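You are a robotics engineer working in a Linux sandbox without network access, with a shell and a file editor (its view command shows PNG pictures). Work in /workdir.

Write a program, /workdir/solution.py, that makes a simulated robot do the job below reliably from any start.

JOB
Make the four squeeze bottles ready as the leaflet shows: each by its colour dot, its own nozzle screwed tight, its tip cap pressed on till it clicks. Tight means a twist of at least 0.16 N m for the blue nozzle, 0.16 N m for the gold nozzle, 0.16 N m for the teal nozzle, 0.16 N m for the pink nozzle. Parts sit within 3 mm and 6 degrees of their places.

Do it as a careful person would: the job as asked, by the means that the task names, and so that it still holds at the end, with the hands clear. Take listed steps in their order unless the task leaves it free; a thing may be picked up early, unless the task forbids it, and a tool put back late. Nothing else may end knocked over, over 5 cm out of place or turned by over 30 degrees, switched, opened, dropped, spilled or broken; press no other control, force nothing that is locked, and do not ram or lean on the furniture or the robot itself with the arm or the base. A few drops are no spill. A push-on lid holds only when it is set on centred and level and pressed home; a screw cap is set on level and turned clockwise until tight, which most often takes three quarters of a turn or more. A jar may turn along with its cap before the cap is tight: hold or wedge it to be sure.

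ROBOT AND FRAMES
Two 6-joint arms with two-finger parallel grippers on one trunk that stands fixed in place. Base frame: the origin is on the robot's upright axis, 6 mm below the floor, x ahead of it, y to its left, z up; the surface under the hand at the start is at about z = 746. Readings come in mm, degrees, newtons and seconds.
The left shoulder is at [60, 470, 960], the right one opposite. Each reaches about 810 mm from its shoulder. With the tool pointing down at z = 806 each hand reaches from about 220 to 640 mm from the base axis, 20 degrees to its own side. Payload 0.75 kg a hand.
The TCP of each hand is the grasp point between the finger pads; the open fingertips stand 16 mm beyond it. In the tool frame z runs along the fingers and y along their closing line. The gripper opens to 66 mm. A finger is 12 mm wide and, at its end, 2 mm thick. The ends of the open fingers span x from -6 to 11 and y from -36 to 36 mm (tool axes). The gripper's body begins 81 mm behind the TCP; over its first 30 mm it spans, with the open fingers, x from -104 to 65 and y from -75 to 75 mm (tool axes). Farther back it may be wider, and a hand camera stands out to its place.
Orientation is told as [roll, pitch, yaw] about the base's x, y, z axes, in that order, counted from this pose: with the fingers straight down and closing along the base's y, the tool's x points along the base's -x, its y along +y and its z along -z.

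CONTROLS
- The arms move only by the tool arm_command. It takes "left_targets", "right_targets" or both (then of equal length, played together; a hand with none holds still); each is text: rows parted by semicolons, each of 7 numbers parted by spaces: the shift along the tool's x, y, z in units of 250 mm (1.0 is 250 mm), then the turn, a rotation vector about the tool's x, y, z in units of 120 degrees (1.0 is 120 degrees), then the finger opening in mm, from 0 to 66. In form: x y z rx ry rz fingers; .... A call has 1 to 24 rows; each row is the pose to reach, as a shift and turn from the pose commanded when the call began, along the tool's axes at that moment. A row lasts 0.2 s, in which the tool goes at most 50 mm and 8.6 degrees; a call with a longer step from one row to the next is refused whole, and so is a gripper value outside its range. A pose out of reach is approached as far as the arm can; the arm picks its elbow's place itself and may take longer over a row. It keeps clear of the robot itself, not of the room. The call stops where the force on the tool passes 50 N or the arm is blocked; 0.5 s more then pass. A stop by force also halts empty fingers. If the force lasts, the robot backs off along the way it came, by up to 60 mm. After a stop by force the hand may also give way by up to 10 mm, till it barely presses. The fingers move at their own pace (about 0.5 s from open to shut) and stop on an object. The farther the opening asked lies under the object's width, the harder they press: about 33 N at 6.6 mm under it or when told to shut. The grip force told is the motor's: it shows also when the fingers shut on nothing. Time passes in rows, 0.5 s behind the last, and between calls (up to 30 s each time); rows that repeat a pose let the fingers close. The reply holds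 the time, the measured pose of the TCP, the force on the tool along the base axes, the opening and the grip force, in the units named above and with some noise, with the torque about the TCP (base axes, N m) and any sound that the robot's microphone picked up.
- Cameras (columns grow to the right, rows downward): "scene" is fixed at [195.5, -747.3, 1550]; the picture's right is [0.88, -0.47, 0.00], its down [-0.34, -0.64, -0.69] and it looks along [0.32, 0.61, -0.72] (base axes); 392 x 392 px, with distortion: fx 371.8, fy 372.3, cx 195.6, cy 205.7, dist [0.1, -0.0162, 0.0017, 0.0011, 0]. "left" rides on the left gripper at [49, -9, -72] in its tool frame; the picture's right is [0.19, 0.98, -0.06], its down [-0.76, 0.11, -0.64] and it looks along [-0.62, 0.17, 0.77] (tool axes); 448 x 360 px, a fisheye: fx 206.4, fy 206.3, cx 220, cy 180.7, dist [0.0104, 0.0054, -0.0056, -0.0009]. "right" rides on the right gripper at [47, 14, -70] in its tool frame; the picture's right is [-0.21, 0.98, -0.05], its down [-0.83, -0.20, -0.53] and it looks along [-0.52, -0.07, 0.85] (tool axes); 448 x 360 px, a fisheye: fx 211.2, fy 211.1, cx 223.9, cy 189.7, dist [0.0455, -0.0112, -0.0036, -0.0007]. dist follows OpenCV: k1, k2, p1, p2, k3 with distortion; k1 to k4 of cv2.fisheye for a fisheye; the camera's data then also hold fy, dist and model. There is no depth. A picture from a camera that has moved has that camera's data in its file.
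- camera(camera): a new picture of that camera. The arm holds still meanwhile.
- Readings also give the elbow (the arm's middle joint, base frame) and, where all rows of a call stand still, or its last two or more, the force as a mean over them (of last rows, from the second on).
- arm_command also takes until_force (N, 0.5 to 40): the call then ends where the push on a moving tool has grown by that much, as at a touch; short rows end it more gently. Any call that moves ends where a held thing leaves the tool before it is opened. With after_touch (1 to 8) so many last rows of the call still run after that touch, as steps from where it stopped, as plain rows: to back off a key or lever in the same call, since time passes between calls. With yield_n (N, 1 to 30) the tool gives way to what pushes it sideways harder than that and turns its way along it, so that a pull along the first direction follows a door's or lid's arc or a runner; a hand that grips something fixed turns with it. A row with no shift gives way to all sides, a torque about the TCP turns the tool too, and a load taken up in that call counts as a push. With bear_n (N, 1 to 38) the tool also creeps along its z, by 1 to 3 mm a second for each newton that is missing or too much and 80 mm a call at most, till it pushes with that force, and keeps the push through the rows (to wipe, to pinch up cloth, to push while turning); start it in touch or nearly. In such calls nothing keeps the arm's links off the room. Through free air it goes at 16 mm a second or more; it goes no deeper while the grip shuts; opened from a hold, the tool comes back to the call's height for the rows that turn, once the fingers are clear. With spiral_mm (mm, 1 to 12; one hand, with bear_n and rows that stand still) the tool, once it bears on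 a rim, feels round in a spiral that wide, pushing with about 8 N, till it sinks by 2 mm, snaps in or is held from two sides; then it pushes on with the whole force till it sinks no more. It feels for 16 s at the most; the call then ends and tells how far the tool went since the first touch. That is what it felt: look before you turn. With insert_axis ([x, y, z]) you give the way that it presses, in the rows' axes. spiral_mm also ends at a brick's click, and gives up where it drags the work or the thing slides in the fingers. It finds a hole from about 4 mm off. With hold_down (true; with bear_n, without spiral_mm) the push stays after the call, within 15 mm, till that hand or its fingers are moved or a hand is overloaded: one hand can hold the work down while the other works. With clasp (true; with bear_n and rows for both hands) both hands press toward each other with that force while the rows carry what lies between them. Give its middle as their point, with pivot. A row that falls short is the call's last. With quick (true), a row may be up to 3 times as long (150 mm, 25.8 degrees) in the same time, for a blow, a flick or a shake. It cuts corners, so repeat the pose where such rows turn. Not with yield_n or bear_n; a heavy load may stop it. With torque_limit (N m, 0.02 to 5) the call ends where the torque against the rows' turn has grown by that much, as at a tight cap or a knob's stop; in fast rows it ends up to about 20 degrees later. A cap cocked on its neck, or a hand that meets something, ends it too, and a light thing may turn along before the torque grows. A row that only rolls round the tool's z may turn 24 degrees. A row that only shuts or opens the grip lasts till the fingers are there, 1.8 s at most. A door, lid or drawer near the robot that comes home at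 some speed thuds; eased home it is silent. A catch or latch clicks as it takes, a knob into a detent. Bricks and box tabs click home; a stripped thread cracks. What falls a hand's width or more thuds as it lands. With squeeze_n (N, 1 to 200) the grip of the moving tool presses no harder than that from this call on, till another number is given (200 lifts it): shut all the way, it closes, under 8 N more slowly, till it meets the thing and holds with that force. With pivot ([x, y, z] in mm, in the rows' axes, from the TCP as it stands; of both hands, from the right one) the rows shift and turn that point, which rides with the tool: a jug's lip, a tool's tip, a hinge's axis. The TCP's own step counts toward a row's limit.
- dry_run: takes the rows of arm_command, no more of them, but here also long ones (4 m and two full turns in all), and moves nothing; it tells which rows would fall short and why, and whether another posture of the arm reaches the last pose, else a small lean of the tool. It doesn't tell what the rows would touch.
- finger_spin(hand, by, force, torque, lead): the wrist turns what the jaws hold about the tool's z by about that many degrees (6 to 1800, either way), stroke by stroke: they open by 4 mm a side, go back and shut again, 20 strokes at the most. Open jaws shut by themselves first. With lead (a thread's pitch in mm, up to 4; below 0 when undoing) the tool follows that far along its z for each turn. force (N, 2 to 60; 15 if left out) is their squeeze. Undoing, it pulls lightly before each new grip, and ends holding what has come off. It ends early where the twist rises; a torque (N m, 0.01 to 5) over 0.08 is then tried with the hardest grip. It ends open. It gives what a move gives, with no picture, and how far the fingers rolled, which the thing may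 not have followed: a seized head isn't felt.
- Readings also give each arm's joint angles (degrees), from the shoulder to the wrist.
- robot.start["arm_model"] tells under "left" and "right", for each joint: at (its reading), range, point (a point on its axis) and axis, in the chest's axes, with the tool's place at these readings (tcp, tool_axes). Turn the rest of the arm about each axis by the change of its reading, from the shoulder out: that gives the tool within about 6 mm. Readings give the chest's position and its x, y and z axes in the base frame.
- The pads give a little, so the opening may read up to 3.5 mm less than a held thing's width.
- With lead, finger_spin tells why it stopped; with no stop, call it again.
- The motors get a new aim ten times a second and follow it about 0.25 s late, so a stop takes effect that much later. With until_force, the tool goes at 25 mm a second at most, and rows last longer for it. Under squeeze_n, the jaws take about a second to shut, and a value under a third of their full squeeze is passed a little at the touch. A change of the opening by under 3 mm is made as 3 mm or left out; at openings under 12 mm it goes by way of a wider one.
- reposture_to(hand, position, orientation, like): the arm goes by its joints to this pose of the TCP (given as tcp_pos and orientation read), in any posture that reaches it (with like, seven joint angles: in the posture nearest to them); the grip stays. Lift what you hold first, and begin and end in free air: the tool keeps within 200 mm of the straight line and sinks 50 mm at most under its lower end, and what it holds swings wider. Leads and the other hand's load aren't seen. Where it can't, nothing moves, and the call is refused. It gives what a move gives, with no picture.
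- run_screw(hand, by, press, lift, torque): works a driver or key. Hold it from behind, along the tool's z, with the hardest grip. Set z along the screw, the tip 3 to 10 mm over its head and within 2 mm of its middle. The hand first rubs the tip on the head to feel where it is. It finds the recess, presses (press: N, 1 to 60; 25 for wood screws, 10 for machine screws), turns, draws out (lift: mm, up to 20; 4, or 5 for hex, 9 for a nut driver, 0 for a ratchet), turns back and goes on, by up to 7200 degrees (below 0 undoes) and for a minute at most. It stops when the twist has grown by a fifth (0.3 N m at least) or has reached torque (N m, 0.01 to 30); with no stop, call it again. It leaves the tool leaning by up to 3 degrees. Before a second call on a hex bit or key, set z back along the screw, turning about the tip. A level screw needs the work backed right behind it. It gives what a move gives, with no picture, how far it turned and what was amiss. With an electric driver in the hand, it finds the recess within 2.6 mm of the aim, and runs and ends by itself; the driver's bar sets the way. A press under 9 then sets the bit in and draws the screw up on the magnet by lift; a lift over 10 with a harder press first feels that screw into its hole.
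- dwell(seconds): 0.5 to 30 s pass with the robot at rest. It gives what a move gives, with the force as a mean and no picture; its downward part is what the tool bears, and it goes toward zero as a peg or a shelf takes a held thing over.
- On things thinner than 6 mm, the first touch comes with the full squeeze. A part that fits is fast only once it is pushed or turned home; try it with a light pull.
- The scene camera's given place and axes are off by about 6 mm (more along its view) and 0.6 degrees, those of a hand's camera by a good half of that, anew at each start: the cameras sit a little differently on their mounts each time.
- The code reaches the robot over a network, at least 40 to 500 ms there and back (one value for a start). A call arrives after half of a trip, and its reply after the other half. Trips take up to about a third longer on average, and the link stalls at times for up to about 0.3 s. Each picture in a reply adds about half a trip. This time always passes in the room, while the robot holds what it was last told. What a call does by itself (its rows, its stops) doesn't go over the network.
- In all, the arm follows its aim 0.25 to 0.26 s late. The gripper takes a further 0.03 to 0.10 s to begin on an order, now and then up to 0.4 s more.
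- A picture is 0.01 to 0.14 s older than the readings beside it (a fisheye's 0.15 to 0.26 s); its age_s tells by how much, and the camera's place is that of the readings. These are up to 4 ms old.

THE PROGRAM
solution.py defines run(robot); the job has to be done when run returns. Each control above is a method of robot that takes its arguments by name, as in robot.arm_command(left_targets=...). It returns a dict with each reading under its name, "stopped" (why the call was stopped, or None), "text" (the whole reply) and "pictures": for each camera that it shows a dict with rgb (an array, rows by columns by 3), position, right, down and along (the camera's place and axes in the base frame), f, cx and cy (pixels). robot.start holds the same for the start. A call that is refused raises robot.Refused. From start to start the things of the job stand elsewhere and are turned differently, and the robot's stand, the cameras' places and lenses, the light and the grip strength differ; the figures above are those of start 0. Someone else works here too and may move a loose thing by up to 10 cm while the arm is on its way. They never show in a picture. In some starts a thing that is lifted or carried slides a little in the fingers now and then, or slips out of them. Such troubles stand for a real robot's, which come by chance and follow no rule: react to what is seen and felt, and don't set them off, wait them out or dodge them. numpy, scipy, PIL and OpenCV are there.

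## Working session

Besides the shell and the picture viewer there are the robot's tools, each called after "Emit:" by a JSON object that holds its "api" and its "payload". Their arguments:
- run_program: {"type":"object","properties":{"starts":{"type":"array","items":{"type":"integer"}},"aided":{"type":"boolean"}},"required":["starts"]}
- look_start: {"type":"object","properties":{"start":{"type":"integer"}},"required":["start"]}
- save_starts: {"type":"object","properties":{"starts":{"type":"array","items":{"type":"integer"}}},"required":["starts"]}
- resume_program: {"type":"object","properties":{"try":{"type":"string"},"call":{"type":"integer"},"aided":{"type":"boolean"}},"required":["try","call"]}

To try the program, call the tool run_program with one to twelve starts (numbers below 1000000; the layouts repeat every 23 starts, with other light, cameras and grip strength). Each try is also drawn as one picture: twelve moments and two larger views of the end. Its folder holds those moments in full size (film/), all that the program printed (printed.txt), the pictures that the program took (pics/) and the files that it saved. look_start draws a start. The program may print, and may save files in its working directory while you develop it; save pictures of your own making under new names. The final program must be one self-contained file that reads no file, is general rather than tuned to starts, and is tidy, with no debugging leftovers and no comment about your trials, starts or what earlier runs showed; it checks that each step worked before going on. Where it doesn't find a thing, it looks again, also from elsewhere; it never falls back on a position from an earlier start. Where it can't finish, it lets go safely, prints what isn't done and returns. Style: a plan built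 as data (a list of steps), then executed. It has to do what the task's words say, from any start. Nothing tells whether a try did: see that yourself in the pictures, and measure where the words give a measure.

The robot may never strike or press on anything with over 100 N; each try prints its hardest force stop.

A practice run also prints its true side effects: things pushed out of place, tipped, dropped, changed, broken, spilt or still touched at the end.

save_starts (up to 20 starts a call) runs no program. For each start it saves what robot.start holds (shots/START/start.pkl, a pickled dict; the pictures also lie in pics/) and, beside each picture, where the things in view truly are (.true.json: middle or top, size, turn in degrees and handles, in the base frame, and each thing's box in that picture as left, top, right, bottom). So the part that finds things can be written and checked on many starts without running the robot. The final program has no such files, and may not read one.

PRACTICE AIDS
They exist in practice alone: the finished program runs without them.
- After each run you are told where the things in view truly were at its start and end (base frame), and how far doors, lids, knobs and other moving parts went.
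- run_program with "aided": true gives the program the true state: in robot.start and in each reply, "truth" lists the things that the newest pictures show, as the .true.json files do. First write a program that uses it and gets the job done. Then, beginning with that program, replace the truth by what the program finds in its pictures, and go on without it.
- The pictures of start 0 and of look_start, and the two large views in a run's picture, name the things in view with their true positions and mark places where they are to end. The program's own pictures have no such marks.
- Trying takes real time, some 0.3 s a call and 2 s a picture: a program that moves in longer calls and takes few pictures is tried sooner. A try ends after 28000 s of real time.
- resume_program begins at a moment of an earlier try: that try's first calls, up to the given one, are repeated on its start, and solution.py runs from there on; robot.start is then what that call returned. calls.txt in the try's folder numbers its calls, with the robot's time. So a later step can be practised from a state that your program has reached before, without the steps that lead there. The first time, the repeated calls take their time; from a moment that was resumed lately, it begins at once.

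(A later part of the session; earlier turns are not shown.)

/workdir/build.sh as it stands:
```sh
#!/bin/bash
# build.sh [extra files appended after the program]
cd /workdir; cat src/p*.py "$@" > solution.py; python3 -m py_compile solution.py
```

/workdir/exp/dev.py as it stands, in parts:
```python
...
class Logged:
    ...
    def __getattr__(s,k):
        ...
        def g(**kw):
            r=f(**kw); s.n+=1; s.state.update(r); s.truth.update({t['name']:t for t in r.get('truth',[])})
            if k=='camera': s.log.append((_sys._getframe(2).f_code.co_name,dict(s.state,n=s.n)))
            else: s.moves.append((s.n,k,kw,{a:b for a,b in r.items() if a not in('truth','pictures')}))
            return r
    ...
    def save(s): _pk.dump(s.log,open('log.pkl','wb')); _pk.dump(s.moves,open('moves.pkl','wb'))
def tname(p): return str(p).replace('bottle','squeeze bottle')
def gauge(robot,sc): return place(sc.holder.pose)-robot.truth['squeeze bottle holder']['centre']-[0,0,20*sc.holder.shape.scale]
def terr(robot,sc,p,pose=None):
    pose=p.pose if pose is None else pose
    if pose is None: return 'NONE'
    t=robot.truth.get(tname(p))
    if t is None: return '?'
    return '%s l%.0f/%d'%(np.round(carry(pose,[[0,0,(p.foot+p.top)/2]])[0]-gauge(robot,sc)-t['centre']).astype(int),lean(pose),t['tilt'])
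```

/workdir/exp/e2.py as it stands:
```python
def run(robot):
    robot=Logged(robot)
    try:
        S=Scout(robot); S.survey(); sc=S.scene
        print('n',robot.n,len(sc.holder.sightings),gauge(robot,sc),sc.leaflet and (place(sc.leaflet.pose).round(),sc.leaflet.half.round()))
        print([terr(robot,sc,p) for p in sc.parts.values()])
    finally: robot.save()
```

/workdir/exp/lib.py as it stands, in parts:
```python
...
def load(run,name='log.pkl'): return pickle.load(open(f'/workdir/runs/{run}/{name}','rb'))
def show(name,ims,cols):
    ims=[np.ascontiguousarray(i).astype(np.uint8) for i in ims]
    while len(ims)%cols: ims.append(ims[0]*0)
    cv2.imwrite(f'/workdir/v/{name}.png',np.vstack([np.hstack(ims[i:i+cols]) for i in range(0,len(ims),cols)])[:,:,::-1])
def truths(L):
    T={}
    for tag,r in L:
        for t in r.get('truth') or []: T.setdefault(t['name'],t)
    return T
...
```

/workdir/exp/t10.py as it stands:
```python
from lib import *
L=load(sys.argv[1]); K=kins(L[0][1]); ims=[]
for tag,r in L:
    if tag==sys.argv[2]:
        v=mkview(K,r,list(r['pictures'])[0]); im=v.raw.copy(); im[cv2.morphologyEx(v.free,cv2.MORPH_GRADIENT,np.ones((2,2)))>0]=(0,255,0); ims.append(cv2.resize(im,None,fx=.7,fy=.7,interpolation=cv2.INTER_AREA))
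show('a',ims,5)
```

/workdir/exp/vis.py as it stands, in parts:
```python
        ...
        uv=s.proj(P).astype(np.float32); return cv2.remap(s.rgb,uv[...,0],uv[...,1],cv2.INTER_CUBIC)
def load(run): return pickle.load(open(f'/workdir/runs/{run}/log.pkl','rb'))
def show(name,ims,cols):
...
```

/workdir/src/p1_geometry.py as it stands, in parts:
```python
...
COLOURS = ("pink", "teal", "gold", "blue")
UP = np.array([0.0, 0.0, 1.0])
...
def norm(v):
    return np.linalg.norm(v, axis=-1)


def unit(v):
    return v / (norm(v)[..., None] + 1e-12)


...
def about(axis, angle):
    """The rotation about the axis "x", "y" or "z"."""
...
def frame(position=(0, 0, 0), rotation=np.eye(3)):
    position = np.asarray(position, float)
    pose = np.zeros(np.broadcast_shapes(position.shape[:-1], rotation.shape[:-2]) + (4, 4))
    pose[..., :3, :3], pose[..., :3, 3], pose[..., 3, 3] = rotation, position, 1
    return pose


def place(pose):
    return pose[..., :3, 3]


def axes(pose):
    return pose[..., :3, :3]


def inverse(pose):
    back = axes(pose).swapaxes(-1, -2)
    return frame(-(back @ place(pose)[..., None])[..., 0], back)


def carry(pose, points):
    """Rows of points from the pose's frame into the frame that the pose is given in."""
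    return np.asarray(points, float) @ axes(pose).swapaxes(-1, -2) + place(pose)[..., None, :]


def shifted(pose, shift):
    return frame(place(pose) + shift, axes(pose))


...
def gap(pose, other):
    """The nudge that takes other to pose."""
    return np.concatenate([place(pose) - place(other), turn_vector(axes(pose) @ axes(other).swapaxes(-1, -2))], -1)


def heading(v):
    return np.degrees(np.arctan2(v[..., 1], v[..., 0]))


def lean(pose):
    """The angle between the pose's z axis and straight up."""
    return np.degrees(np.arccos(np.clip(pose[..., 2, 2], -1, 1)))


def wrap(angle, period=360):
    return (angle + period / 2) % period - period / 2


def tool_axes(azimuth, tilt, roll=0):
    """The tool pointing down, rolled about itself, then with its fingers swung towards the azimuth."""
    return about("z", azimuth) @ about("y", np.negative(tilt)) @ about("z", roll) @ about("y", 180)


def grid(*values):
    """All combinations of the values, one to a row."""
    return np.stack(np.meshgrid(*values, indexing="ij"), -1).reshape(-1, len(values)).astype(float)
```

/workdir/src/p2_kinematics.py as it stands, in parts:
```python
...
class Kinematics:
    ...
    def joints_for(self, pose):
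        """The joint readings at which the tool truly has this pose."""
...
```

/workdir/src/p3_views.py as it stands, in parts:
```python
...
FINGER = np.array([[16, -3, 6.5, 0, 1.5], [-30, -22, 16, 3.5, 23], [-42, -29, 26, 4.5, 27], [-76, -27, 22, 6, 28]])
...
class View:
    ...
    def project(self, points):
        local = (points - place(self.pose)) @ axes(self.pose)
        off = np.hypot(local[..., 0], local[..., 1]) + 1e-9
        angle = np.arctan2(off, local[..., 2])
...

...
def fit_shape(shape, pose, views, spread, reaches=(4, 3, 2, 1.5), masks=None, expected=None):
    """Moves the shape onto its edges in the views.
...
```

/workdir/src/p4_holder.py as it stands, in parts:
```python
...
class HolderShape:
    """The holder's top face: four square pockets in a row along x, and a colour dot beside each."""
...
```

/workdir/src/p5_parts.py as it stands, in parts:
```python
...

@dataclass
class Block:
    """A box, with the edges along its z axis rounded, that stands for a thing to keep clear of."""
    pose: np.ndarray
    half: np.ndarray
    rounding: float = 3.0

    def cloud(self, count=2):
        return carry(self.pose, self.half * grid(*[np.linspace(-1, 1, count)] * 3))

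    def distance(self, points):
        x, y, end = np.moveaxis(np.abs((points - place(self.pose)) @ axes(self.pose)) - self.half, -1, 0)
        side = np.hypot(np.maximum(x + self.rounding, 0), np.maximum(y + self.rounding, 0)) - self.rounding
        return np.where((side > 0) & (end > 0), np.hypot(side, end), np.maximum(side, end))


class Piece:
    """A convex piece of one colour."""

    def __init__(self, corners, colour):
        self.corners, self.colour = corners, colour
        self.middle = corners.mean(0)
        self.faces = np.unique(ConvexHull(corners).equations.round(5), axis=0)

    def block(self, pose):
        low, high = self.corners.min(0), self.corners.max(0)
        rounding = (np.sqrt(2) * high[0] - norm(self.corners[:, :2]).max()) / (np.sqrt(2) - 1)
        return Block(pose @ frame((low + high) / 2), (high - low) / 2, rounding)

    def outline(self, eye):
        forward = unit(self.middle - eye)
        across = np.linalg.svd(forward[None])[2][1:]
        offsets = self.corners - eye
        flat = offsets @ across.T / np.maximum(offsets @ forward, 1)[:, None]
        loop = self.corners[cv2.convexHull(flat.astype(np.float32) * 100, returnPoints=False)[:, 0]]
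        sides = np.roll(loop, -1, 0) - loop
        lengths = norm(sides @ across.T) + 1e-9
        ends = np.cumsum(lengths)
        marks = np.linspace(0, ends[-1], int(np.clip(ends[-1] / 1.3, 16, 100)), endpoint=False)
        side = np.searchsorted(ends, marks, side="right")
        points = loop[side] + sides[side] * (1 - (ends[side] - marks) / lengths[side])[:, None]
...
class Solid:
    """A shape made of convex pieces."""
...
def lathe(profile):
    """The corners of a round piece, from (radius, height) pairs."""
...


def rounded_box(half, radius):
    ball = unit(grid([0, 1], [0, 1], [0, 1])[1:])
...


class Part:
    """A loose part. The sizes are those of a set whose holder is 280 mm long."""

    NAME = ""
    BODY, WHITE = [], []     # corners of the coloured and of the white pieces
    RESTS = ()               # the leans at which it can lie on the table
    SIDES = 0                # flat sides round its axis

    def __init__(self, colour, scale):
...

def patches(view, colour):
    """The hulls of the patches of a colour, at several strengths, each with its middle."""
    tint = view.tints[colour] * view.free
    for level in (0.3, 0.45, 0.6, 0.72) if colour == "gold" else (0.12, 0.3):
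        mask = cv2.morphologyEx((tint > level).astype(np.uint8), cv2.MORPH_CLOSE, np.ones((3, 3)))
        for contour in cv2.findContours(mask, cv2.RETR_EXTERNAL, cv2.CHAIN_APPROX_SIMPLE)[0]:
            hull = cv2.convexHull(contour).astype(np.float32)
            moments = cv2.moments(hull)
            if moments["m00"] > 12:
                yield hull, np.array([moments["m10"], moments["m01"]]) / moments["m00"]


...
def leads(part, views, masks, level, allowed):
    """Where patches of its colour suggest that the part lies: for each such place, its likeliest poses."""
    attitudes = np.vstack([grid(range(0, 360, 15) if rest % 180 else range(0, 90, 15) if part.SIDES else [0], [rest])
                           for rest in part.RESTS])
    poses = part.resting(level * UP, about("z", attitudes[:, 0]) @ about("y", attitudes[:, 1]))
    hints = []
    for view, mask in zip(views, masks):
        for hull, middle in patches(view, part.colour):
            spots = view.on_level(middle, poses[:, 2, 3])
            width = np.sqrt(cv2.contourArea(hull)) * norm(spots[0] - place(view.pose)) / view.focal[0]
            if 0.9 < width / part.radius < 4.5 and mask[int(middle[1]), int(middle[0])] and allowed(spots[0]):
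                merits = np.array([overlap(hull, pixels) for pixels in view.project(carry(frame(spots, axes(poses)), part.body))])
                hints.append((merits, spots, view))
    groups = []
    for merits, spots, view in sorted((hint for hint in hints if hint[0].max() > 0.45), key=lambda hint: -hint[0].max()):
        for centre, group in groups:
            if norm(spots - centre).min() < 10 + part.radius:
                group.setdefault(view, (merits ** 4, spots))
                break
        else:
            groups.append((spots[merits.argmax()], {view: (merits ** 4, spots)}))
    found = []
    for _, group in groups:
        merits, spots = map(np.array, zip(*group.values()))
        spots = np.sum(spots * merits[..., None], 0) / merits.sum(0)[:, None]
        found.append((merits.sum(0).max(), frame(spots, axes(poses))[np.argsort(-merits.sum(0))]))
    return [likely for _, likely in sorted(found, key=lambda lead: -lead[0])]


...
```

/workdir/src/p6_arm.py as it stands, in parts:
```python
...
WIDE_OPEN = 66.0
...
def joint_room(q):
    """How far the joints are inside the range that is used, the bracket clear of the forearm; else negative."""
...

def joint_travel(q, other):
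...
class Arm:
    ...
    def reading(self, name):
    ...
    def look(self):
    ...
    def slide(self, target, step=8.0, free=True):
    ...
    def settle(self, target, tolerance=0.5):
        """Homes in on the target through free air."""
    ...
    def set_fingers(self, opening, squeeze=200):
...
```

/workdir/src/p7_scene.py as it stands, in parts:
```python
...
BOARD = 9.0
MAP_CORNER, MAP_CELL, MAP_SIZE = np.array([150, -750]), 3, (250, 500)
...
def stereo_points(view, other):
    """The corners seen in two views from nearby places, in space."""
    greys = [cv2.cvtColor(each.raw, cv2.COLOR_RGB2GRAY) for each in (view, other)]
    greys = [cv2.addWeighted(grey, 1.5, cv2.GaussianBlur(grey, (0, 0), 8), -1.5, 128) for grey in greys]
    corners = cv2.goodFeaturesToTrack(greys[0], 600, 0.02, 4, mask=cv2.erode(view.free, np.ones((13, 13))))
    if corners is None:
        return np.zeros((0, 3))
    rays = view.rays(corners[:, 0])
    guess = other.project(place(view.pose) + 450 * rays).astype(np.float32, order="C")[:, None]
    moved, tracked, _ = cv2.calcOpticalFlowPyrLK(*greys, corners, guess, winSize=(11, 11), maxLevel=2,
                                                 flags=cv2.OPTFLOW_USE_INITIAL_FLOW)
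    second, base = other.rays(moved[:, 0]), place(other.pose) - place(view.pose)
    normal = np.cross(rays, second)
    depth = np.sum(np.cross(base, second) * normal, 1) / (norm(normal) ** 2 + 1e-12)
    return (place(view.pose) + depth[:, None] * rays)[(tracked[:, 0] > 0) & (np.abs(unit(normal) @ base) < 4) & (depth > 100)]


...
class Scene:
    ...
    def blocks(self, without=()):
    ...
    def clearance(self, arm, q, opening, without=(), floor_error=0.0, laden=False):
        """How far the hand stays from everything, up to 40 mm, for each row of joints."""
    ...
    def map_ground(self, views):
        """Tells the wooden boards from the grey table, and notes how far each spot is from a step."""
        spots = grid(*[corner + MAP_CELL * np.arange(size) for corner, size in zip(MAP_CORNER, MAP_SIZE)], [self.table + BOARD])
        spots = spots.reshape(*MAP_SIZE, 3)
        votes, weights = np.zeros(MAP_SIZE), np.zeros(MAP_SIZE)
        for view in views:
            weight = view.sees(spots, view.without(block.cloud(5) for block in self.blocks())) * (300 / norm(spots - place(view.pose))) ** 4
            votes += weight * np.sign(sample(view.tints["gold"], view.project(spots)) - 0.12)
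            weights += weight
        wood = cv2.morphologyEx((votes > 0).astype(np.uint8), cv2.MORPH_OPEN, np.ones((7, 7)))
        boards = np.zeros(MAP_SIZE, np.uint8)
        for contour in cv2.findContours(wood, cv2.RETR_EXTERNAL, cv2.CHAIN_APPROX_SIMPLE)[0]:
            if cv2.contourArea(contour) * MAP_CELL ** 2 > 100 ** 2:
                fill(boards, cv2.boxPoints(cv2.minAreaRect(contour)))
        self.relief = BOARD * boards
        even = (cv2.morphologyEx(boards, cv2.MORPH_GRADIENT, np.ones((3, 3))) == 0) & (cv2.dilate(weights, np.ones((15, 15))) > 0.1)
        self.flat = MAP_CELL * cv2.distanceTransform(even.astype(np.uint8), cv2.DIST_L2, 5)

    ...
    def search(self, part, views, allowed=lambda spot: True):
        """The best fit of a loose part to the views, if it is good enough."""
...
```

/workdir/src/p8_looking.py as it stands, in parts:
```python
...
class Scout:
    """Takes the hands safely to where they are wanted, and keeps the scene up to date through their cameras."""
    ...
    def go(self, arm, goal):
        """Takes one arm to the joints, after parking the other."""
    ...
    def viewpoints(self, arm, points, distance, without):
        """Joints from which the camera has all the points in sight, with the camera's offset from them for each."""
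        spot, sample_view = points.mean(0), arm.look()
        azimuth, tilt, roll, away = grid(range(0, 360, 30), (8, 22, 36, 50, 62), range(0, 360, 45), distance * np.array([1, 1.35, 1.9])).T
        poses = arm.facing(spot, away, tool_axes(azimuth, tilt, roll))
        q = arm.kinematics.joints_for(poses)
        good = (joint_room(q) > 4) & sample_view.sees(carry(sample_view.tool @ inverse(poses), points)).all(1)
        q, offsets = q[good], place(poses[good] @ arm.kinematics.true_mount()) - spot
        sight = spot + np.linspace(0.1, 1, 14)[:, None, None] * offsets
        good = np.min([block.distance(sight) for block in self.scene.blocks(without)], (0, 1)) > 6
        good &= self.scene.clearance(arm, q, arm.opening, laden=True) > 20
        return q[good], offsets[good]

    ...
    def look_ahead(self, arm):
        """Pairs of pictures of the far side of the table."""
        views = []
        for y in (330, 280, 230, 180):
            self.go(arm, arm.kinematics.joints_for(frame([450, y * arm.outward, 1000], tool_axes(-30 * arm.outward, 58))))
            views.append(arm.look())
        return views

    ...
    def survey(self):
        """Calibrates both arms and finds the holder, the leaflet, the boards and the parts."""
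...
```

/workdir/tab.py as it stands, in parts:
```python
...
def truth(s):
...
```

```bash
cd /workdir && python3 - <<'E'
s=open('src/p7_scene.py').read()
s=s.replace('450 * rays).astype(np.float32, order="C")[:, None]','450 * rays).astype(np.float32).reshape(-1, 1, 2)')
open('src/p7_scene.py','w').write(s)
E
cat >> exp/lib.py <<'E'

class End(BaseException): pass
class Replay:
    class Refused(Exception): pass
    def __init__(s,run,stop=1e9):
        L=load(run); s.start=L[0][1]; s.R={r['n']:('camera',r) for t,r in L[1:]}; s.R.update({n:(k,r) for n,k,kw,r in load(run,'moves.pkl')}); s.n=0; s.stop=stop; s.truth=truths(L)
    def __getattr__(s,k):
        if k.startswith('__'): raise AttributeError(k)
        def g(**kw):
            s.n+=1
            if s.n>s.stop or s.n not in s.R or s.R[s.n][0]!=k: raise End(s.n,k)
            return s.R[s.n][1]
        return g
exec(open('/workdir/exp/dev.py').read())
E
cd exp; python3 -c "
from lib import *
S=Scout(Replay('012_start5'))
try: S.survey()
except End as e: print(e,S.scene.leaflet)
"; python3 t10.py 012_start5 look_ahead; cd ..; ./build.sh exp/dev.py exp/e2.py
```

```text
(13, 'arm_command') Block(pose=array([[  0.77,   0.45,   0.45, 821.85],
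       [ -0.39,   0.89,  -0.23, 151.58],
       [ -0.5 ,   0.  ,   0.87, 854.9 ],
       [  0.  ,   0.  ,   0.  ,   1.  ]]), half=array([ 60.  , 355.02, 165.  ]), rounding=3.0)
```

View /workdir/v/a.png

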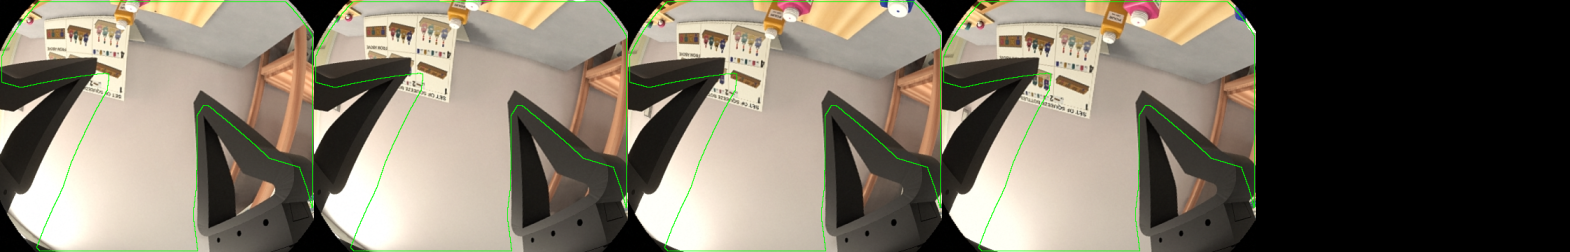

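```bash
cd /workdir && python3 - <<'E'
s=open('src/p8_looking.py').read()
s=s.replace('frame([450, y * arm.outward, 1000], tool_axes(-30 * arm.outward, 58))','frame([450, y * arm.outward, 1000], tool_axes(-35 * arm.outward, 56))')
s=s.replace('for y in (330, 280, 230, 180):','for y in (300, 240, 180, 120):')
open('src/p8_looking.py','w').write(s)
E
./build.sh exp/dev.py exp/e2.py
```

```text
(no output)
```

Emit:
{"api": "run_program", "payload": {"starts": [5,0,2,3], "aided": true}}

```text
start 5: the program ran to its end; ended at 256 s after 123 calls; force stops 0; side effects: none; picture: runs/013_start5/film.png
truly, at the start (base frame, mm): squeeze bottle holder middle [467.0, -100.0, 769.0], turned -93.0 degrees; blue squeeze bottle middle [509.0, 341.0, 807.0], turned -178.0 degrees; gold squeeze bottle middle [608.0, 135.0, 807.0], turned 152.0 degrees; teal squeeze bottle middle [407.0, 131.0, 797.0], turned -53.0 degrees; pink squeeze bottle middle [549.0, 200.0, 807.0], turned 22.0 degrees; blue nozzle middle [462.0, -557.0, 773.0], turned 78.0 degrees; gold nozzle middle [437.0, -435.0, 773.0], turned 49.0 degrees; teal nozzle middle [508.0, -457.0, 773.0], turned -179.0 degrees; pink nozzle middle [543.0, -369.0, 773.0], turned 131.0 degrees; blue tip cap middle [257.0, -300.0, 755.0], turned 39.0 degrees; gold tip cap middle [297.0, -454.0, 765.0], turned 66.0 degrees; teal tip cap middle [334.0, -327.0, 765.0], turned -98.0 degrees; pink tip cap middle [341.0, -457.0, 765.0], turned 34.0 degrees; nozzle board middle [428.0, -430.0, 754.0], turned -103.0 degrees; bottle board middle [576.0, 216.0, 754.0], turned -118.0 degrees
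truly, at the end (base frame, mm): squeeze bottle holder middle [467.0, -100.0, 769.0], turned -93.0 degrees; blue squeeze bottle middle [509.0, 341.0, 807.0], turned -178.0 degrees; gold squeeze bottle middle [608.0, 135.0, 807.0], turned 152.0 degrees; teal squeeze bottle middle [407.0, 131.0, 797.0], turned -53.0 degrees; pink squeeze bottle middle [549.0, 200.0, 807.0], turned 22.0 degrees; blue nozzle middle [462.0, -557.0, 773.0], turned 78.0 degrees; gold nozzle middle [437.0, -435.0, 773.0], turned 49.0 degrees; teal nozzle middle [508.0, -457.0, 773.0], turned -179.0 degrees; pink nozzle middle [543.0, -369.0, 773.0], turned 131.0 degrees; blue tip cap middle [257.0, -300.0, 755.0], turned 39.0 degrees; gold tip cap middle [297.0, -454.0, 765.0], turned 66.0 degrees; teal tip cap middle [334.0, -327.0, 765.0], turned -98.0 degrees; pink tip cap middle [341.0, -457.0, 765.0], turned 34.0 degrees; bottle board middle [576.0, 216.0, 754.0], turned -118.0 degrees; nozzle board middle [428.0, -430.0, 754.0], turned -103.0 degrees
n 123 18 [ 0.93 -1.21  1.79] (array([ 788., -184.,  867.]), array([ 60., 245., 169.]))
['[1 1 1] l1/0', '[1 0 0] l0/0', '[1 1 1] l0/0', '[1 1 0] l0/0', '[ 0 -1  3] l89/90', '[0 0 2] l90/90', '[-1  0  2] l89/90', '[0 0 2] l91/90', '[0 0 0] l89/90', '[0 1 0] l94/90', '[1 1 0] l89/90', '[0 0 0] l90/90']

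start 0: the program ran to its end; ended at 267 s after 124 calls; force stops 0; side effects: none; picture: runs/013_start0/film.png
truly, at the start (base frame, mm): squeeze bottle holder middle [580.0, -228.0, 766.0], turned -12.0 degrees; blue squeeze bottle middle [564.0, 260.0, 804.0], turned 74.0 degrees; gold squeeze bottle middle [620.0, 38.0, 804.0], turned 157.0 degrees; teal squeeze bottle middle [687.0, 218.0, 804.0], turned 171.0 degrees; pink squeeze bottle middle [559.0, 185.0, 804.0], turned 171.0 degrees; blue nozzle middle [591.0, -555.0, 777.0], turned 87.0 degrees; gold nozzle middle [623.0, -378.0, 770.0], turned -58.0 degrees; teal nozzle middle [656.0, -433.0, 770.0], turned -44.0 degrees; pink nozzle middle [539.0, -484.0, 770.0], turned -27.0 degrees; blue tip cap middle [392.0, -399.0, 753.0], turned -50.0 degrees; gold tip cap middle [444.0, -524.0, 762.0], turned 54.0 degrees; teal tip cap middle [514.0, -337.0, 762.0], turned -99.0 degrees; pink tip cap middle [308.0, -428.0, 753.0], turned -25.0 degrees; nozzle board middle [559.0, -473.0, 751.0], turned -105.0 degrees; bottle board middle [631.0, 148.0, 751.0], turned -117.0 degrees
truly, at the end (base frame, mm): squeeze bottle holder middle [580.0, -228.0, 766.0], turned -12.0 degrees; blue squeeze bottle middle [564.0, 260.0, 804.0], turned 74.0 degrees; gold squeeze bottle middle [620.0, 38.0, 804.0], turned 157.0 degrees; teal squeeze bottle middle [687.0, 218.0, 804.0], turned 171.0 degrees; pink squeeze bottle middle [559.0, 185.0, 804.0], turned 171.0 degrees; blue nozzle middle [591.0, -555.0, 777.0], turned 87.0 degrees; gold nozzle middle [623.0, -378.0, 770.0], turned -58.0 degrees; teal nozzle middle [656.0, -433.0, 770.0], turned -44.0 degrees; pink nozzle middle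 [539.0, -484.0, 770.0], turned -27.0 degrees; blue tip cap middle [392.0, -399.0, 753.0], turned -50.0 degrees; gold tip cap middle [444.0, -524.0, 762.0], turned 54.0 degrees; teal tip cap middle [514.0, -337.0, 762.0], turned -99.0 degrees; pink tip cap middle [308.0, -428.0, 753.0], turned -25.0 degrees; nozzle board middle [559.0, -473.0, 751.0], turned -105.0 degrees; bottle board middle [631.0, 148.0, 751.0], turned -117.0 degrees
n 124 19 [5.38 2.65 0.44] (array([ 929., -132.,  850.]), array([ 60., 213., 159.]))
['[-4  2  0] l0/0', '[-4  2 -1] l0/0', '[-2  2  0] l0/0', '[-4  1 -1] l0/0', '[2 0 0] l89/90', '[ 3  0 -2] l89/90', '[ 2  0 -1] l90/90', '[ 2  0 -2] l1/0', '[ 1 -2 -1] l93/90', '[ 1  0 -1] l90/90', '[ 1 -1 -2] l90/90', '[ 1 -1 -2] l94/90']

start 2: the program ran to its end; ended at 245 s after 126 calls; force stops 0; side effects: none; picture: runs/013_start2/film.png
truly, at the start (base frame, mm): squeeze bottle holder middle [471.0, -66.0, 752.0], turned 88.0 degrees; blue squeeze bottle middle [416.0, 250.0, 789.0], turned 100.0 degrees; gold squeeze bottle middle [322.0, 274.0, 789.0], turned 86.0 degrees; teal squeeze bottle middle [394.0, 49.0, 752.0], turned 174.0 degrees; pink squeeze bottle middle [517.0, 144.0, 789.0], turned -53.0 degrees; blue nozzle middle [630.0, -478.0, 747.0], turned 62.0 degrees; gold nozzle middle [643.0, -283.0, 755.0], turned 153.0 degrees; teal nozzle middle [652.0, -339.0, 755.0], turned -167.0 degrees; pink nozzle middle [547.0, -326.0, 755.0], turned -63.0 degrees; blue tip cap middle [247.0, -252.0, 739.0], turned -57.0 degrees; gold tip cap middle [467.0, -427.0, 747.0], turned 62.0 degrees; teal tip cap middle [391.0, -251.0, 747.0], turned -50.0 degrees; pink tip cap middle [250.0, -328.0, 739.0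], turned 138.0 degrees; bottle board middle [452.0, 241.0, 736.0], turned -89.0 degrees; nozzle board middle [530.0, -351.0, 736.0], turned -86.0 degrees
truly, at the end (base frame, mm): squeeze bottle holder middle [471.0, -66.0, 752.0], turned 88.0 degrees; blue squeeze bottle middle [416.0, 250.0, 789.0], turned 100.0 degrees; gold squeeze bottle middle [322.0, 274.0, 789.0], turned 86.0 degrees; teal squeeze bottle middle [394.0, 49.0, 752.0], turned 174.0 degrees; pink squeeze bottle middle [517.0, 144.0, 789.0], turned -53.0 degrees; blue nozzle middle [630.0, -478.0, 747.0], turned 62.0 degrees; gold nozzle middle [643.0, -283.0, 755.0], turned 153.0 degrees; teal nozzle middle [652.0, -339.0, 755.0], turned -167.0 degrees; pink nozzle middle [547.0, -326.0, 755.0], turned -63.0 degrees; blue tip cap middle [247.0, -252.0, 739.0], turned -57.0 degrees; gold tip cap middle [467.0, -427.0, 747.0], turned 62.0 degrees; teal tip cap middle [391.0, -251.0, 747.0], turned -50.0 degrees; pink tip cap middle [250.0, -328.0, 739.0], turned 138.0 degrees; bottle board middle [452.0, 241.0, 736.0], turned -89.0 degrees; nozzle board middle [530.0, -351.0, 736.0], turned -86.0 degrees
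n 126 19 [-1.97  3.44 -0.23] (array([823., -73., 851.]), array([ 60., 257., 171.]))
['[-1  0 -1] l0/0', '[-2  0  0] l90/90', '[-2 -1 -1] l0/0', '[-2  1 -1] l1/0', '[1 0 0] l89/90', '[1 0 0] l89/90', '[0 0 0] l90/90', '[2 0 0] l90/90', '[ 2 -1  0] l90/90', '[1 0 1] l89/90', '[1 0 0] l83/90', '[ 1 -2  1] l90/90']

start 3: the program ran to its end; ended at 291 s after 128 calls; force stops 0; side effects: none; picture: runs/013_start3/film.png
truly, at the start (base frame, mm): squeeze bottle holder middle [579.0, -78.0, 766.0], turned 54.0 degrees; blue squeeze bottle middle [662.0, 145.0, 803.0], turned 145.0 degrees; gold squeeze bottle middle [590.0, 325.0, 803.0], turned -117.0 degrees; teal squeeze bottle middle [428.0, 199.0, 803.0], turned 102.0 degrees; pink squeeze bottle middle [514.0, 183.0, 803.0], turned -111.0 degrees; blue nozzle middle [570.0, -472.0, 776.0], turned 134.0 degrees; gold nozzle middle [621.0, -242.0, 769.0], turned 10.0 degrees; teal nozzle middle [639.0, -310.0, 769.0], turned -142.0 degrees; pink nozzle middle [534.0, -304.0, 769.0], turned 47.0 degrees; blue tip cap middle [365.0, -363.0, 761.0], turned -72.0 degrees; gold tip cap middle [383.0, -416.0, 761.0], turned -148.0 degrees; teal tip cap middle [336.0, -221.0, 752.0], turned -30.0 degrees; pink tip cap middle [410.0, -376.0, 765.0], turned -54.0 degrees; nozzle board middle [503.0, -364.0, 750.0], turned -95.0 degrees; bottle board middle [576.0, 228.0, 750.0], turned -101.0 degrees
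truly, at the end (base frame, mm): squeeze bottle holder middle [579.0, -78.0, 766.0], turned 54.0 degrees; blue squeeze bottle middle [662.0, 145.0, 803.0], turned 145.0 degrees; gold squeeze bottle middle [590.0, 325.0, 803.0], turned -117.0 degrees; teal squeeze bottle middle [428.0, 199.0, 803.0], turned 102.0 degrees; pink squeeze bottle middle [514.0, 183.0, 803.0], turned -111.0 degrees; blue nozzle middle [570.0, -472.0, 776.0], turned 134.0 degrees; gold nozzle middle [621.0, -242.0, 769.0], turned 10.0 degrees; teal nozzle middle [639.0, -310.0, 769.0], turned -142.0 degrees; pink nozzle middle [534.0, -304.0, 769.0], turned 47.0 degrees; blue tip cap middle [365.0, -363.0, 761.0], turned -72.0 degrees; gold tip cap middle [383.0, -416.0, 761.0], turned -148.0 degrees; teal tip cap middle [336.0, -221.0, 752.0], turned -30.0 degrees; pink tip cap middle [410.0, -376.0, 765.0], turned -54.0 degrees; bottle board middle [576.0, 228.0, 750.0], turned -101.0 degrees; nozzle board middle [503.0, -364.0, 750.0], turned -95.0 degrees; bottle rack leaflet middle [803.0, -92.0, 878.0], turned -95.0 degrees
n 128 16 [-5.   -0.11 -0.19] (array([ 829., -104.,  859.]), array([ 60., 237., 165.]))
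['[ 1  0 -1] l0/0', '[ 1  1 -1] l0/0', '[ 1  1 -1] l0/0', '[1 0 0] l0/0', '[0 1 1] l90/90', '[1 2 1] l93/90', '[-1  1  1] l90/90', '[1 2 1] l0/0', '[ 0  1 -1] l180/0', '[1 1 1] l92/90', '[0 1 1] l86/90', '[1 1 1] l94/90']
```

```bash
cd /workdir && python3 - <<'E'
s=open('src/p5_parts.py').read()
a=s.index('class Part:'); b=s.index('def patches(')
s=s[:a]+'''@dataclass
class Grasp:
    grip: np.ndarray     # the part's pose in the tool's frame
    width: float
    cost: float
    fitting: bool = True     # whether the part can be fitted from this grasp


def across_axis(pitch, height, overreach, spin=0):
    """A grip across a part's axis at that height. At pitch 0 the fingers come from the part's top."""
    return frame([1.7, 0, FINGER[0, 0] - overreach], about("y", 180 + pitch) @ about("z", spin)) @ frame(-height * UP)


class Part:
    """A loose part. The sizes are those of a set whose holder is 280 mm long."""

    NAME = ""
    BODY, WHITE = [], []           # corners of the coloured and of the white pieces
    RESTS = ()                     # the leans at which it can lie on the table
    SPINS = range(0, 360, 10)      # turns about its axis that make no difference

    def __init__(self, colour, scale):
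        self.colour, self.scale = colour, scale
        self.shape = Solid([Piece(scale * corners, colour) for corners in self.BODY]
                           + [Piece(scale * corners, "white") for corners in self.WHITE])
        self.body = self.shape.pieces[0].corners
        self.radius = self.body[:, 0].max()
        self.foot, self.top = self.shape.corners[:, 2].min(), self.shape.corners[:, 2].max()
        self.round = len(self.SPINS) > 4
        self.pose = None

    def __str__(self):
        return f"{self.colour} {self.NAME}"

    def resting(self, spot, rotation):
        """The pose in which its lowest point is level with the spot."""
        return frame(spot - (rotation[..., 2, :] @ self.shape.corners.T).min(-1)[..., None] * UP, rotation)

    def floor(self, pose):
        return carry(pose, self.shape.corners)[:, 2].min()

    def balls(self):
        """Balls (x, y, z, radius) along its axis that cover it."""
        return grid([0], [0], np.linspace(self.foot + 0.6 * self.radius, self.top - 0.6 * self.radius, 5), [1.3 * self.radius])

    def alike(self, pose):
        """The poses that cannot be told from this one."""
        if self.round:
            pose = frame(place(pose), about("z", heading(pose[:3, 2])) @ about("y", lean(pose)))
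        return pose @ frame(rotation=about("z", self.SPINS))

    def nearest_alike(self, pose, other):
        """Of the poses that cannot be told from this one, the one nearest to the other."""
        relative = axes(pose).T @ axes(other)
        spin = np.degrees(np.arctan2(relative[1, 0] - relative[0, 1], relative[0, 0] + relative[1, 1]))
        return pose @ frame(rotation=about("z", spin if self.round else 90 * round(spin / 90)))


class Bottle(Part):
    NAME, RESTS, SPINS = "bottle", (0, 90), range(0, 360, 90)
    BODY = [rounded_box([19.8, 19.8, 40.2], 4.9), lathe([(16, 40.2), (11, 45.4)])]
    WHITE = [lathe([(11.2, 45.4), (11.2, 56.5)])]

    @cached_property
    def grasps(self):
        by_body = [Grasp(across_axis(pitch, 28 * self.scale, 14), 2 * self.radius, abs(pitch) / 40) for pitch in range(-140, 141, 10)]
        by_neck = [Grasp(across_axis(pitch, 51 * self.scale, 5 - abs(pitch) / 25, spin), 22.4 * self.scale, 8 + abs(pitch) / 20)
                   for pitch in (-45, -30, 30, 45, 55, 65) for spin in range(0, 90, 15)]
        return by_body + by_neck


class Nozzle(Part):
    NAME, RESTS = "nozzle", (0, 90, 114)
    BODY = [lathe([(14.85, -8.2), (14.85, 8.2)])]
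    WHITE = [lathe([(9.1, 8.2), (6.2, 22.6)]), lathe([(3.5, 22.6), (3.5, 34.2), (2.7, 35.2)])]

    @cached_property
    def grasps(self):
        by_collar = [Grasp(across_axis(pitch, 0, 7.5), 2 * self.radius, 0) for pitch in range(-140, 141, 10)]
        by_edge = [Grasp(frame([1.7, 0, FINGER[0, 0] + 10 * self.scale], about("x", side)), 16.4 * self.scale, 12, fitting=False)
                   for side in (-90, 90)]
        return by_collar + by_edge


class Cap(Part):
    NAME, RESTS = "tip cap", (0, 90, 180)
    BODY = [lathe([(6.45, -10.4), (6.45, 7.3), (4.5, 10.4)])]

    @cached_property
    def grasps(self):
        pitches = np.arange(-140, 141, 10)
        cosine, sine = np.abs(about("z", pitches)[:, :2, 0].T)
        overreach = np.minimum((self.radius - 0.8 - 4.8 * cosine) / (sine + 1e-6), 6) * (sine > 0.4) + 6 * (sine <= 0.4)
        return [Grasp(across_axis(pitch, 0, over), 2 * self.radius, 0) for pitch, over in zip(pitches, overreach)]


'''+s[b:]
s=s.replace("range(0, 90, 15) if part.SIDES else [0]","[0] if part.round else range(0, 90, 15)")
open('src/p5_parts.py','w').write(s)

s=open('src/p8_looking.py').read()
s=s.rstrip('\n')+'''

    def close_views(self, arm, points, distance, without, count=3):
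        """Pictures of the points from well apart directions."""
        q, offsets = self.viewpoints(arm, points, distance, without)
        views, apart = [], np.full(len(q), 55.0)
        while len(views) < min(count, len(q)):
            chosen = np.argmax(apart - 45 * norm(offsets) / distance - joint_travel(q, arm.joints) / 5)
            self.go(arm, q[chosen])
            views.append(arm.look())
            apart = np.minimum(apart, np.degrees(norm(unit(offsets) - unit(offsets[chosen]))))
        return views

    def inspect(self, arm, part):
        """Has a close look at where the part is thought to lie; forgets that place if it is not there."""
        for _ in range(3):
            spot = place(part.pose)
            views = self.close_views(arm, carry(part.pose, part.shape.corners[::5]), 90 + 1.1 * (part.top - part.foot), [part])
            fit = self.scene.search(part, views, lambda other: norm(other - spot) < 180)
            part.pose = fit and fit.pose
            if not fit or norm(place(fit.pose) - spot) < 20:
                break
        return views


'''
open('src/p8_looking.py','w').write(s)
E
cat > src/p9_planning.py <<'E'
# ------------------------------------------------------------------------------------------------
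# Choosing hands, grasps and the places where a part is put down on its way
# ------------------------------------------------------------------------------------------------

HOVER = 30.0


def opening_for(grasp):
    return min(grasp.width + 14, WIDE_OPEN)


def way_out(tool):
    """Upward, as nearly as the fingers can slide along what is between them."""
    closing = tool[..., :3, 1]
    return unit(UP - closing * closing[..., 2:])


def rate_grasps(scene, arm, part, pose):
    """For each of the part's grasps and each turn about its axis: the cost of holding it there, and the tool's pose."""
    tools = part.alike(pose) @ inverse(np.array([grasp.grip for grasp in part.grasps]))[:, None]
    costs = np.full(tools.shape[:2], np.inf)
    openings = np.array([opening_for(grasp) for grasp in part.grasps])
    floor_error = wrap(part.floor(pose) - scene.table, BOARD) if part.floor(pose) < scene.table + 1.5 * BOARD else 0
    for opening in set(openings):
        rows, columns = np.nonzero((openings == opening)[:, None] & (lean(tools) > 98))
        tool = tools[rows, columns]
        q, above = arm.kinematics.joints_for(np.stack([tool, shifted(tool, 1.5 * HOVER * way_out(tool))]))
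        slack = np.minimum(joint_room(q), joint_room(above))
        good = (slack > 1) & (np.abs(q - above).max(-1) < 40)
        if good.any():
            room = scene.clearance(arm, q[good], opening, [part], floor_error)
            costs[rows[good], columns[good]] = np.where(room > 1.5, 30 / np.clip(room, 1, 8) + 40 / (np.minimum(slack[good], 30) + 4), np.inf)
    return costs + [[grasp.cost] for grasp in part.grasps], tools


E
cat >> exp/dev.py <<'E'
def dump_state(S):
    sc=S.scene; K=[a.kinematics for a in S.arms]
    return _pk.loads(_pk.dumps(dict(arms=[dict({k:v for k,v in vars(a).items() if k not in('robot','kinematics','load','reply')},errors=a.kinematics.errors,mount=a.kinematics.camera_mount,load=a.load and str(a.load)) for a in S.arms],
      holder=(sc.holder.pose,sc.holder.shape.scale,[(K.index(x[0]),)+x[1:] for x in sc.holder.sightings]),leaflet=sc.leaflet and (sc.leaflet.pose,sc.leaflet.half),relief=sc.relief.astype(np.uint8),flat=np.minimum(sc.flat,255).astype(np.uint8),
      parts={str(p):{k:v for k,v in vars(p).items() if k not in('shape','grasps','body')} for p in sc.parts.values()},extra={k:v for k,v in vars(sc).items() if k in('pockets',)})))
def load_state(S,d):
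    sc=S.scene; K=[a.kinematics for a in S.arms]; sc.holder.pose=d['holder'][0]; sc.holder.shape=HolderShape(d['holder'][1]); sc.holder.sightings=[(K[x[0]],)+x[1:] for x in d['holder'][2]]
    sc.leaflet=d['leaflet'] and Block(*d['leaflet']); sc.relief=d['relief']*1.; sc.flat=d['flat']*1.; vars(sc).update(d['extra'])
    sc.parts={(k,c):k(c,d['holder'][1]) for k in (Bottle,Nozzle,Cap) for c in COLOURS}; N={str(p):p for p in sc.parts.values()}
    for n,p in N.items(): vars(p).update(d['parts'][n])
    for a,x in zip(S.arms,d['arms']):
        x=dict(x); a.kinematics.errors=x.pop('errors'); a.kinematics.camera_mount=x.pop('mount'); a.load=N.get(x.pop('load')); vars(a).update(x)
def resumed(robot,cls,run,n):
    first=_pk.load(open(f'/workdir/runs/{run}/log.pkl','rb'))[0][1]; now=dict(first); now.update({k:v for k,v in robot.start.items() if k!='pictures'}); robot.start=now; robot.state=dict(now); robot.log=[('start',now)]; robot.n=n
    S=cls(robot); d=_pk.load(open(f'/workdir/runs/{run}/state{n}.pkl','rb')); load_state(S,d); robot.truth=dict(d['truth'],**robot.truth); _pk.dump(d,open(f'state{n}.pkl','wb')); return S
def checkpoint(robot,S,folder='.'): _pk.dump(dict(dump_state(S),truth=robot.truth),open(f'{folder}/state{robot.n}.pkl','wb'))
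E
cd exp; cat > t16.py <<'E'
from lib import *
ims=[]
for run in sys.argv[1:]:
    R=Replay(run); S=Scout(R); t=time.time(); S.survey(); print(time.time()-t); checkpoint(R,S,f'/workdir/runs/{run}'); sc=S.scene
    im=np.dstack([sc.relief*20,np.minimum(sc.flat,60)*2,0*sc.flat]).astype(np.uint8); sp=grid(*[c+MAP_CELL*np.arange(n) for c,n in zip(MAP_CORNER,MAP_SIZE)],[sc.table+12]).reshape(*MAP_SIZE,3)
    im[np.min([b.distance(sp) for b in sc.blocks()],0)<0]=255
    for n in('nozzle board','bottle board','bottle rack leaflet'):
        b=R.truth.get(n)
        if b: print(b); P=carry(frame(b['centre']+gauge(R,sc),about('z',b['yaw'])),np.array(b['size'])/2*[[1,1,0],[1,-1,0],[-1,-1,0],[-1,1,0]]); cv2.polylines(im,[np.round((P[:,:2]-MAP_CORNER)/MAP_CELL).astype(np.int32)[:,::-1]],True,(0,0,255))
    ims.append(im)
show('a',ims,2)
E
python3 t16.py 013_start5 013_start0 013_start2 013_start3 | grep -v board
```

```text
17.563772201538086
{'name': 'bottle rack leaflet', 'centre': [754.0, -173.0, 882.0], 'size': [421.0, 193.0, 266.0], 'yaw': -104.0, 'tilt': 0, 'foot_top_z': [749.0, 1015.0]}
19.895577907562256
{'name': 'bottle rack leaflet', 'centre': [893.0, -136.0, 869.0], 'size': [390.0, 179.0, 246.0], 'yaw': -97.0, 'tilt': 0, 'foot_top_z': [746.0, 993.0]}
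19.328126907348633
{'name': 'bottle rack leaflet', 'centre': [790.0, -80.0, 870.0], 'size': [437.0, 200.0, 276.0], 'yaw': -89.0, 'tilt': 0, 'foot_top_z': [732.0, 1008.0]}
20.873621940612793
{'name': 'bottle rack leaflet', 'centre': [803.0, -92.0, 878.0], 'size': [418.0, 192.0, 264.0], 'yaw': -95.0, 'tilt': 0, 'foot_top_z': [746.0, 1010.0]}
```

View /workdir/v/a.png

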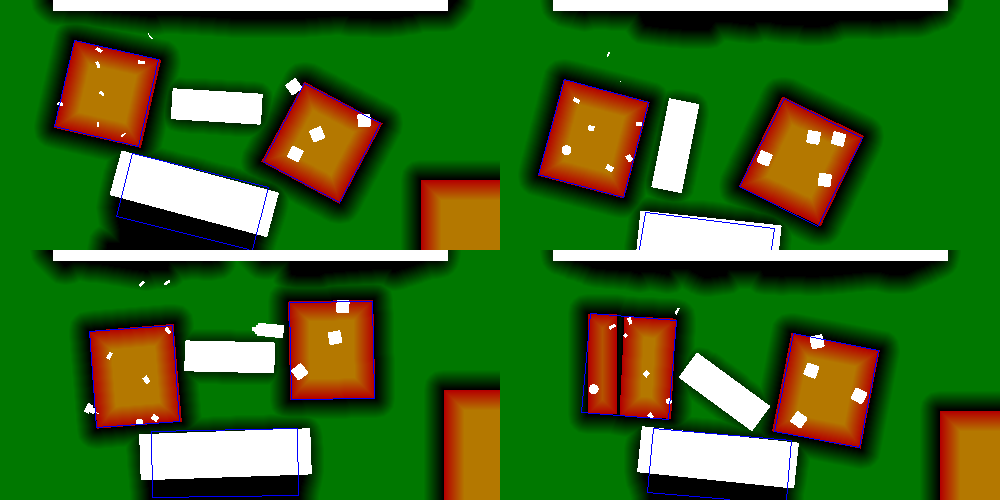

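```bash
cd /workdir && python3 - <<'E'
s=open('src/p7_scene.py').read()
s=s.replace('view.project(spots)) - 0.12)','view.project(spots)) - 0.1)')
s=s.replace('''cv2.MORPH_OPEN, np.ones((7, 7)))
''','''cv2.MORPH_OPEN, np.ones((7, 7)))
        wood = cv2.morphologyEx(wood, cv2.MORPH_CLOSE, np.ones((11, 11)))
''')
open('src/p7_scene.py','w').write(s)
E
cat > exp/x.py <<'E'
def rep(a,tag='',T=None):
    print(tag,'n',a.robot.n,'p',place(a.pose).round(1) if T is None else gap(a.pose,T).round(1),'F',a.reading('contact_force'),'M',a.reading('ft_torque'),'w',a.opening,a.reading('finger_force'),[l for l in a.reply['text'].split('\n') if 'sound' in l.lower() or 'click' in l.lower() or 'heard' in l.lower()],a.reply['stopped'] or '')
def choose(S,a,p,goal,pitch=None):
    c0,T0=rate_grasps(S.scene,a,p,p.pose); c1,T1=rate_grasps(S.scene,a,p,goal); tot=c0.min(1)+c1.min(1); print('tot',tot.round(0))
    g=tot.argmin() if pitch is None else 14+pitch//10; print('grasp',g,'pitch',g*10-140); return p.grasps[g],T0[g,c0[g].argmin()]
def inhand(a):
    p=a.load; v=a.look(); R=axes(v.tool); sp=np.zeros((6,6)); sp[:3,:3]=R*[3,1,3]; sp[3:,3:]=R*[1.5,8,1.5]
    f=fit_shape(p.shape,v.tool@a.grip,[v],sp,(10,8,5,3,2,1.5)); g=inverse(v.tool)@f.pose; print('inhand q%.2f/%d'%(f.quality,f.hits),gap(g,a.grip)); a.grip=g; return v
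def pick(S,a,p,g,T,squeeze=200):
    a.set_fingers(opening_for(g)); S.go(a,a.kinematics.joints_for(shifted(T,45*way_out(T))))
    a.slide(shifted(T,25*way_out(T))); v=a.look(); f=fit_shape(p.shape,p.pose,[v],[1,1,.7,2,2,2],(6,4,2,1.5)); print('hover q%.2f'%f.quality,gap(f.pose,p.pose)); T=shifted(T,gap(f.pose,p.pose)[:3]); p.pose=f.pose
    a.slide(shifted(T,3*way_out(T))); a.settle(shifted(T,3*way_out(T)),.8); a.slide(T,free=False); rep(a,'down',T); a.look()
    a.set_fingers(0,squeeze); rep(a,'shut',T); a.load=p; a.grip=p.nearest_alike(inverse(a.pose)@p.pose,g.grip); print('vs plan',gap(a.grip,g.grip))
    a.slide(shifted(T,45*UP)); rep(a,'up',T); inhand(a)
def over(S,a,goal,h):
    p=a.load; T=p.alike(goal)@inverse(a.grip); q=a.kinematics.joints_for(T); q2=a.kinematics.joints_for(shifted(T,h*UP)); r=np.minimum(joint_room(q),joint_room(q2)); ok=r>0
    c=S.scene.clearance(a,q[ok],a.opening+14,[p]); print('room',r[ok].round(),c.round()); k=np.argmax(np.minimum(r[ok],3*c)); S.go(a,q2[ok][k]); return T[ok][k]
def pocket(S,p):
    H=S.scene.holder; return H.pose@frame(H.shape.pockets[['blue','gold','teal','pink'].index(p.colour)]-UP*(H.shape.depth+p.foot))
def run(robot):
    robot=Logged(robot); S=resumed(robot,Scout,*FROM)
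    try: body(robot,S,S.scene)
    finally: checkpoint(robot,S); print('n',robot.n); robot.save()
E
cat > exp/e3.py <<'E'
FROM=('013_start5',123)
def body(robot,S,sc):
    a=S.arms[1]; p=sc.parts[Bottle,'teal']; S.inspect(a,p); print(terr(robot,sc,p))
    goal=pocket(S,p); g,T=choose(S,a,p,goal); pick(S,a,p,g,T,15)
    T=over(S,a,goal,70); inhand(a); a.slide(shifted(T,32*UP)); a.settle(shifted(T,30*UP)); rep(a,'hover',T); inhand(a)
    for h in (24,20,12,4,0,-3,-6,-9): a.slide(shifted(T,h*UP),4,False); rep(a,h,T)
    inhand(a); print(robot.truth[tname(p)],robot.truth['squeeze bottle holder']); print(a.reply['text'])
    a.slide(a.pose,free=False); a.set_fingers(opening_for(g)); a.slide(shifted(T,45*UP)); a.look(); print(robot.truth[tname(p)])
E
./build.sh exp/dev.py exp/x.py exp/e3.py
```

```text
(no output)
```

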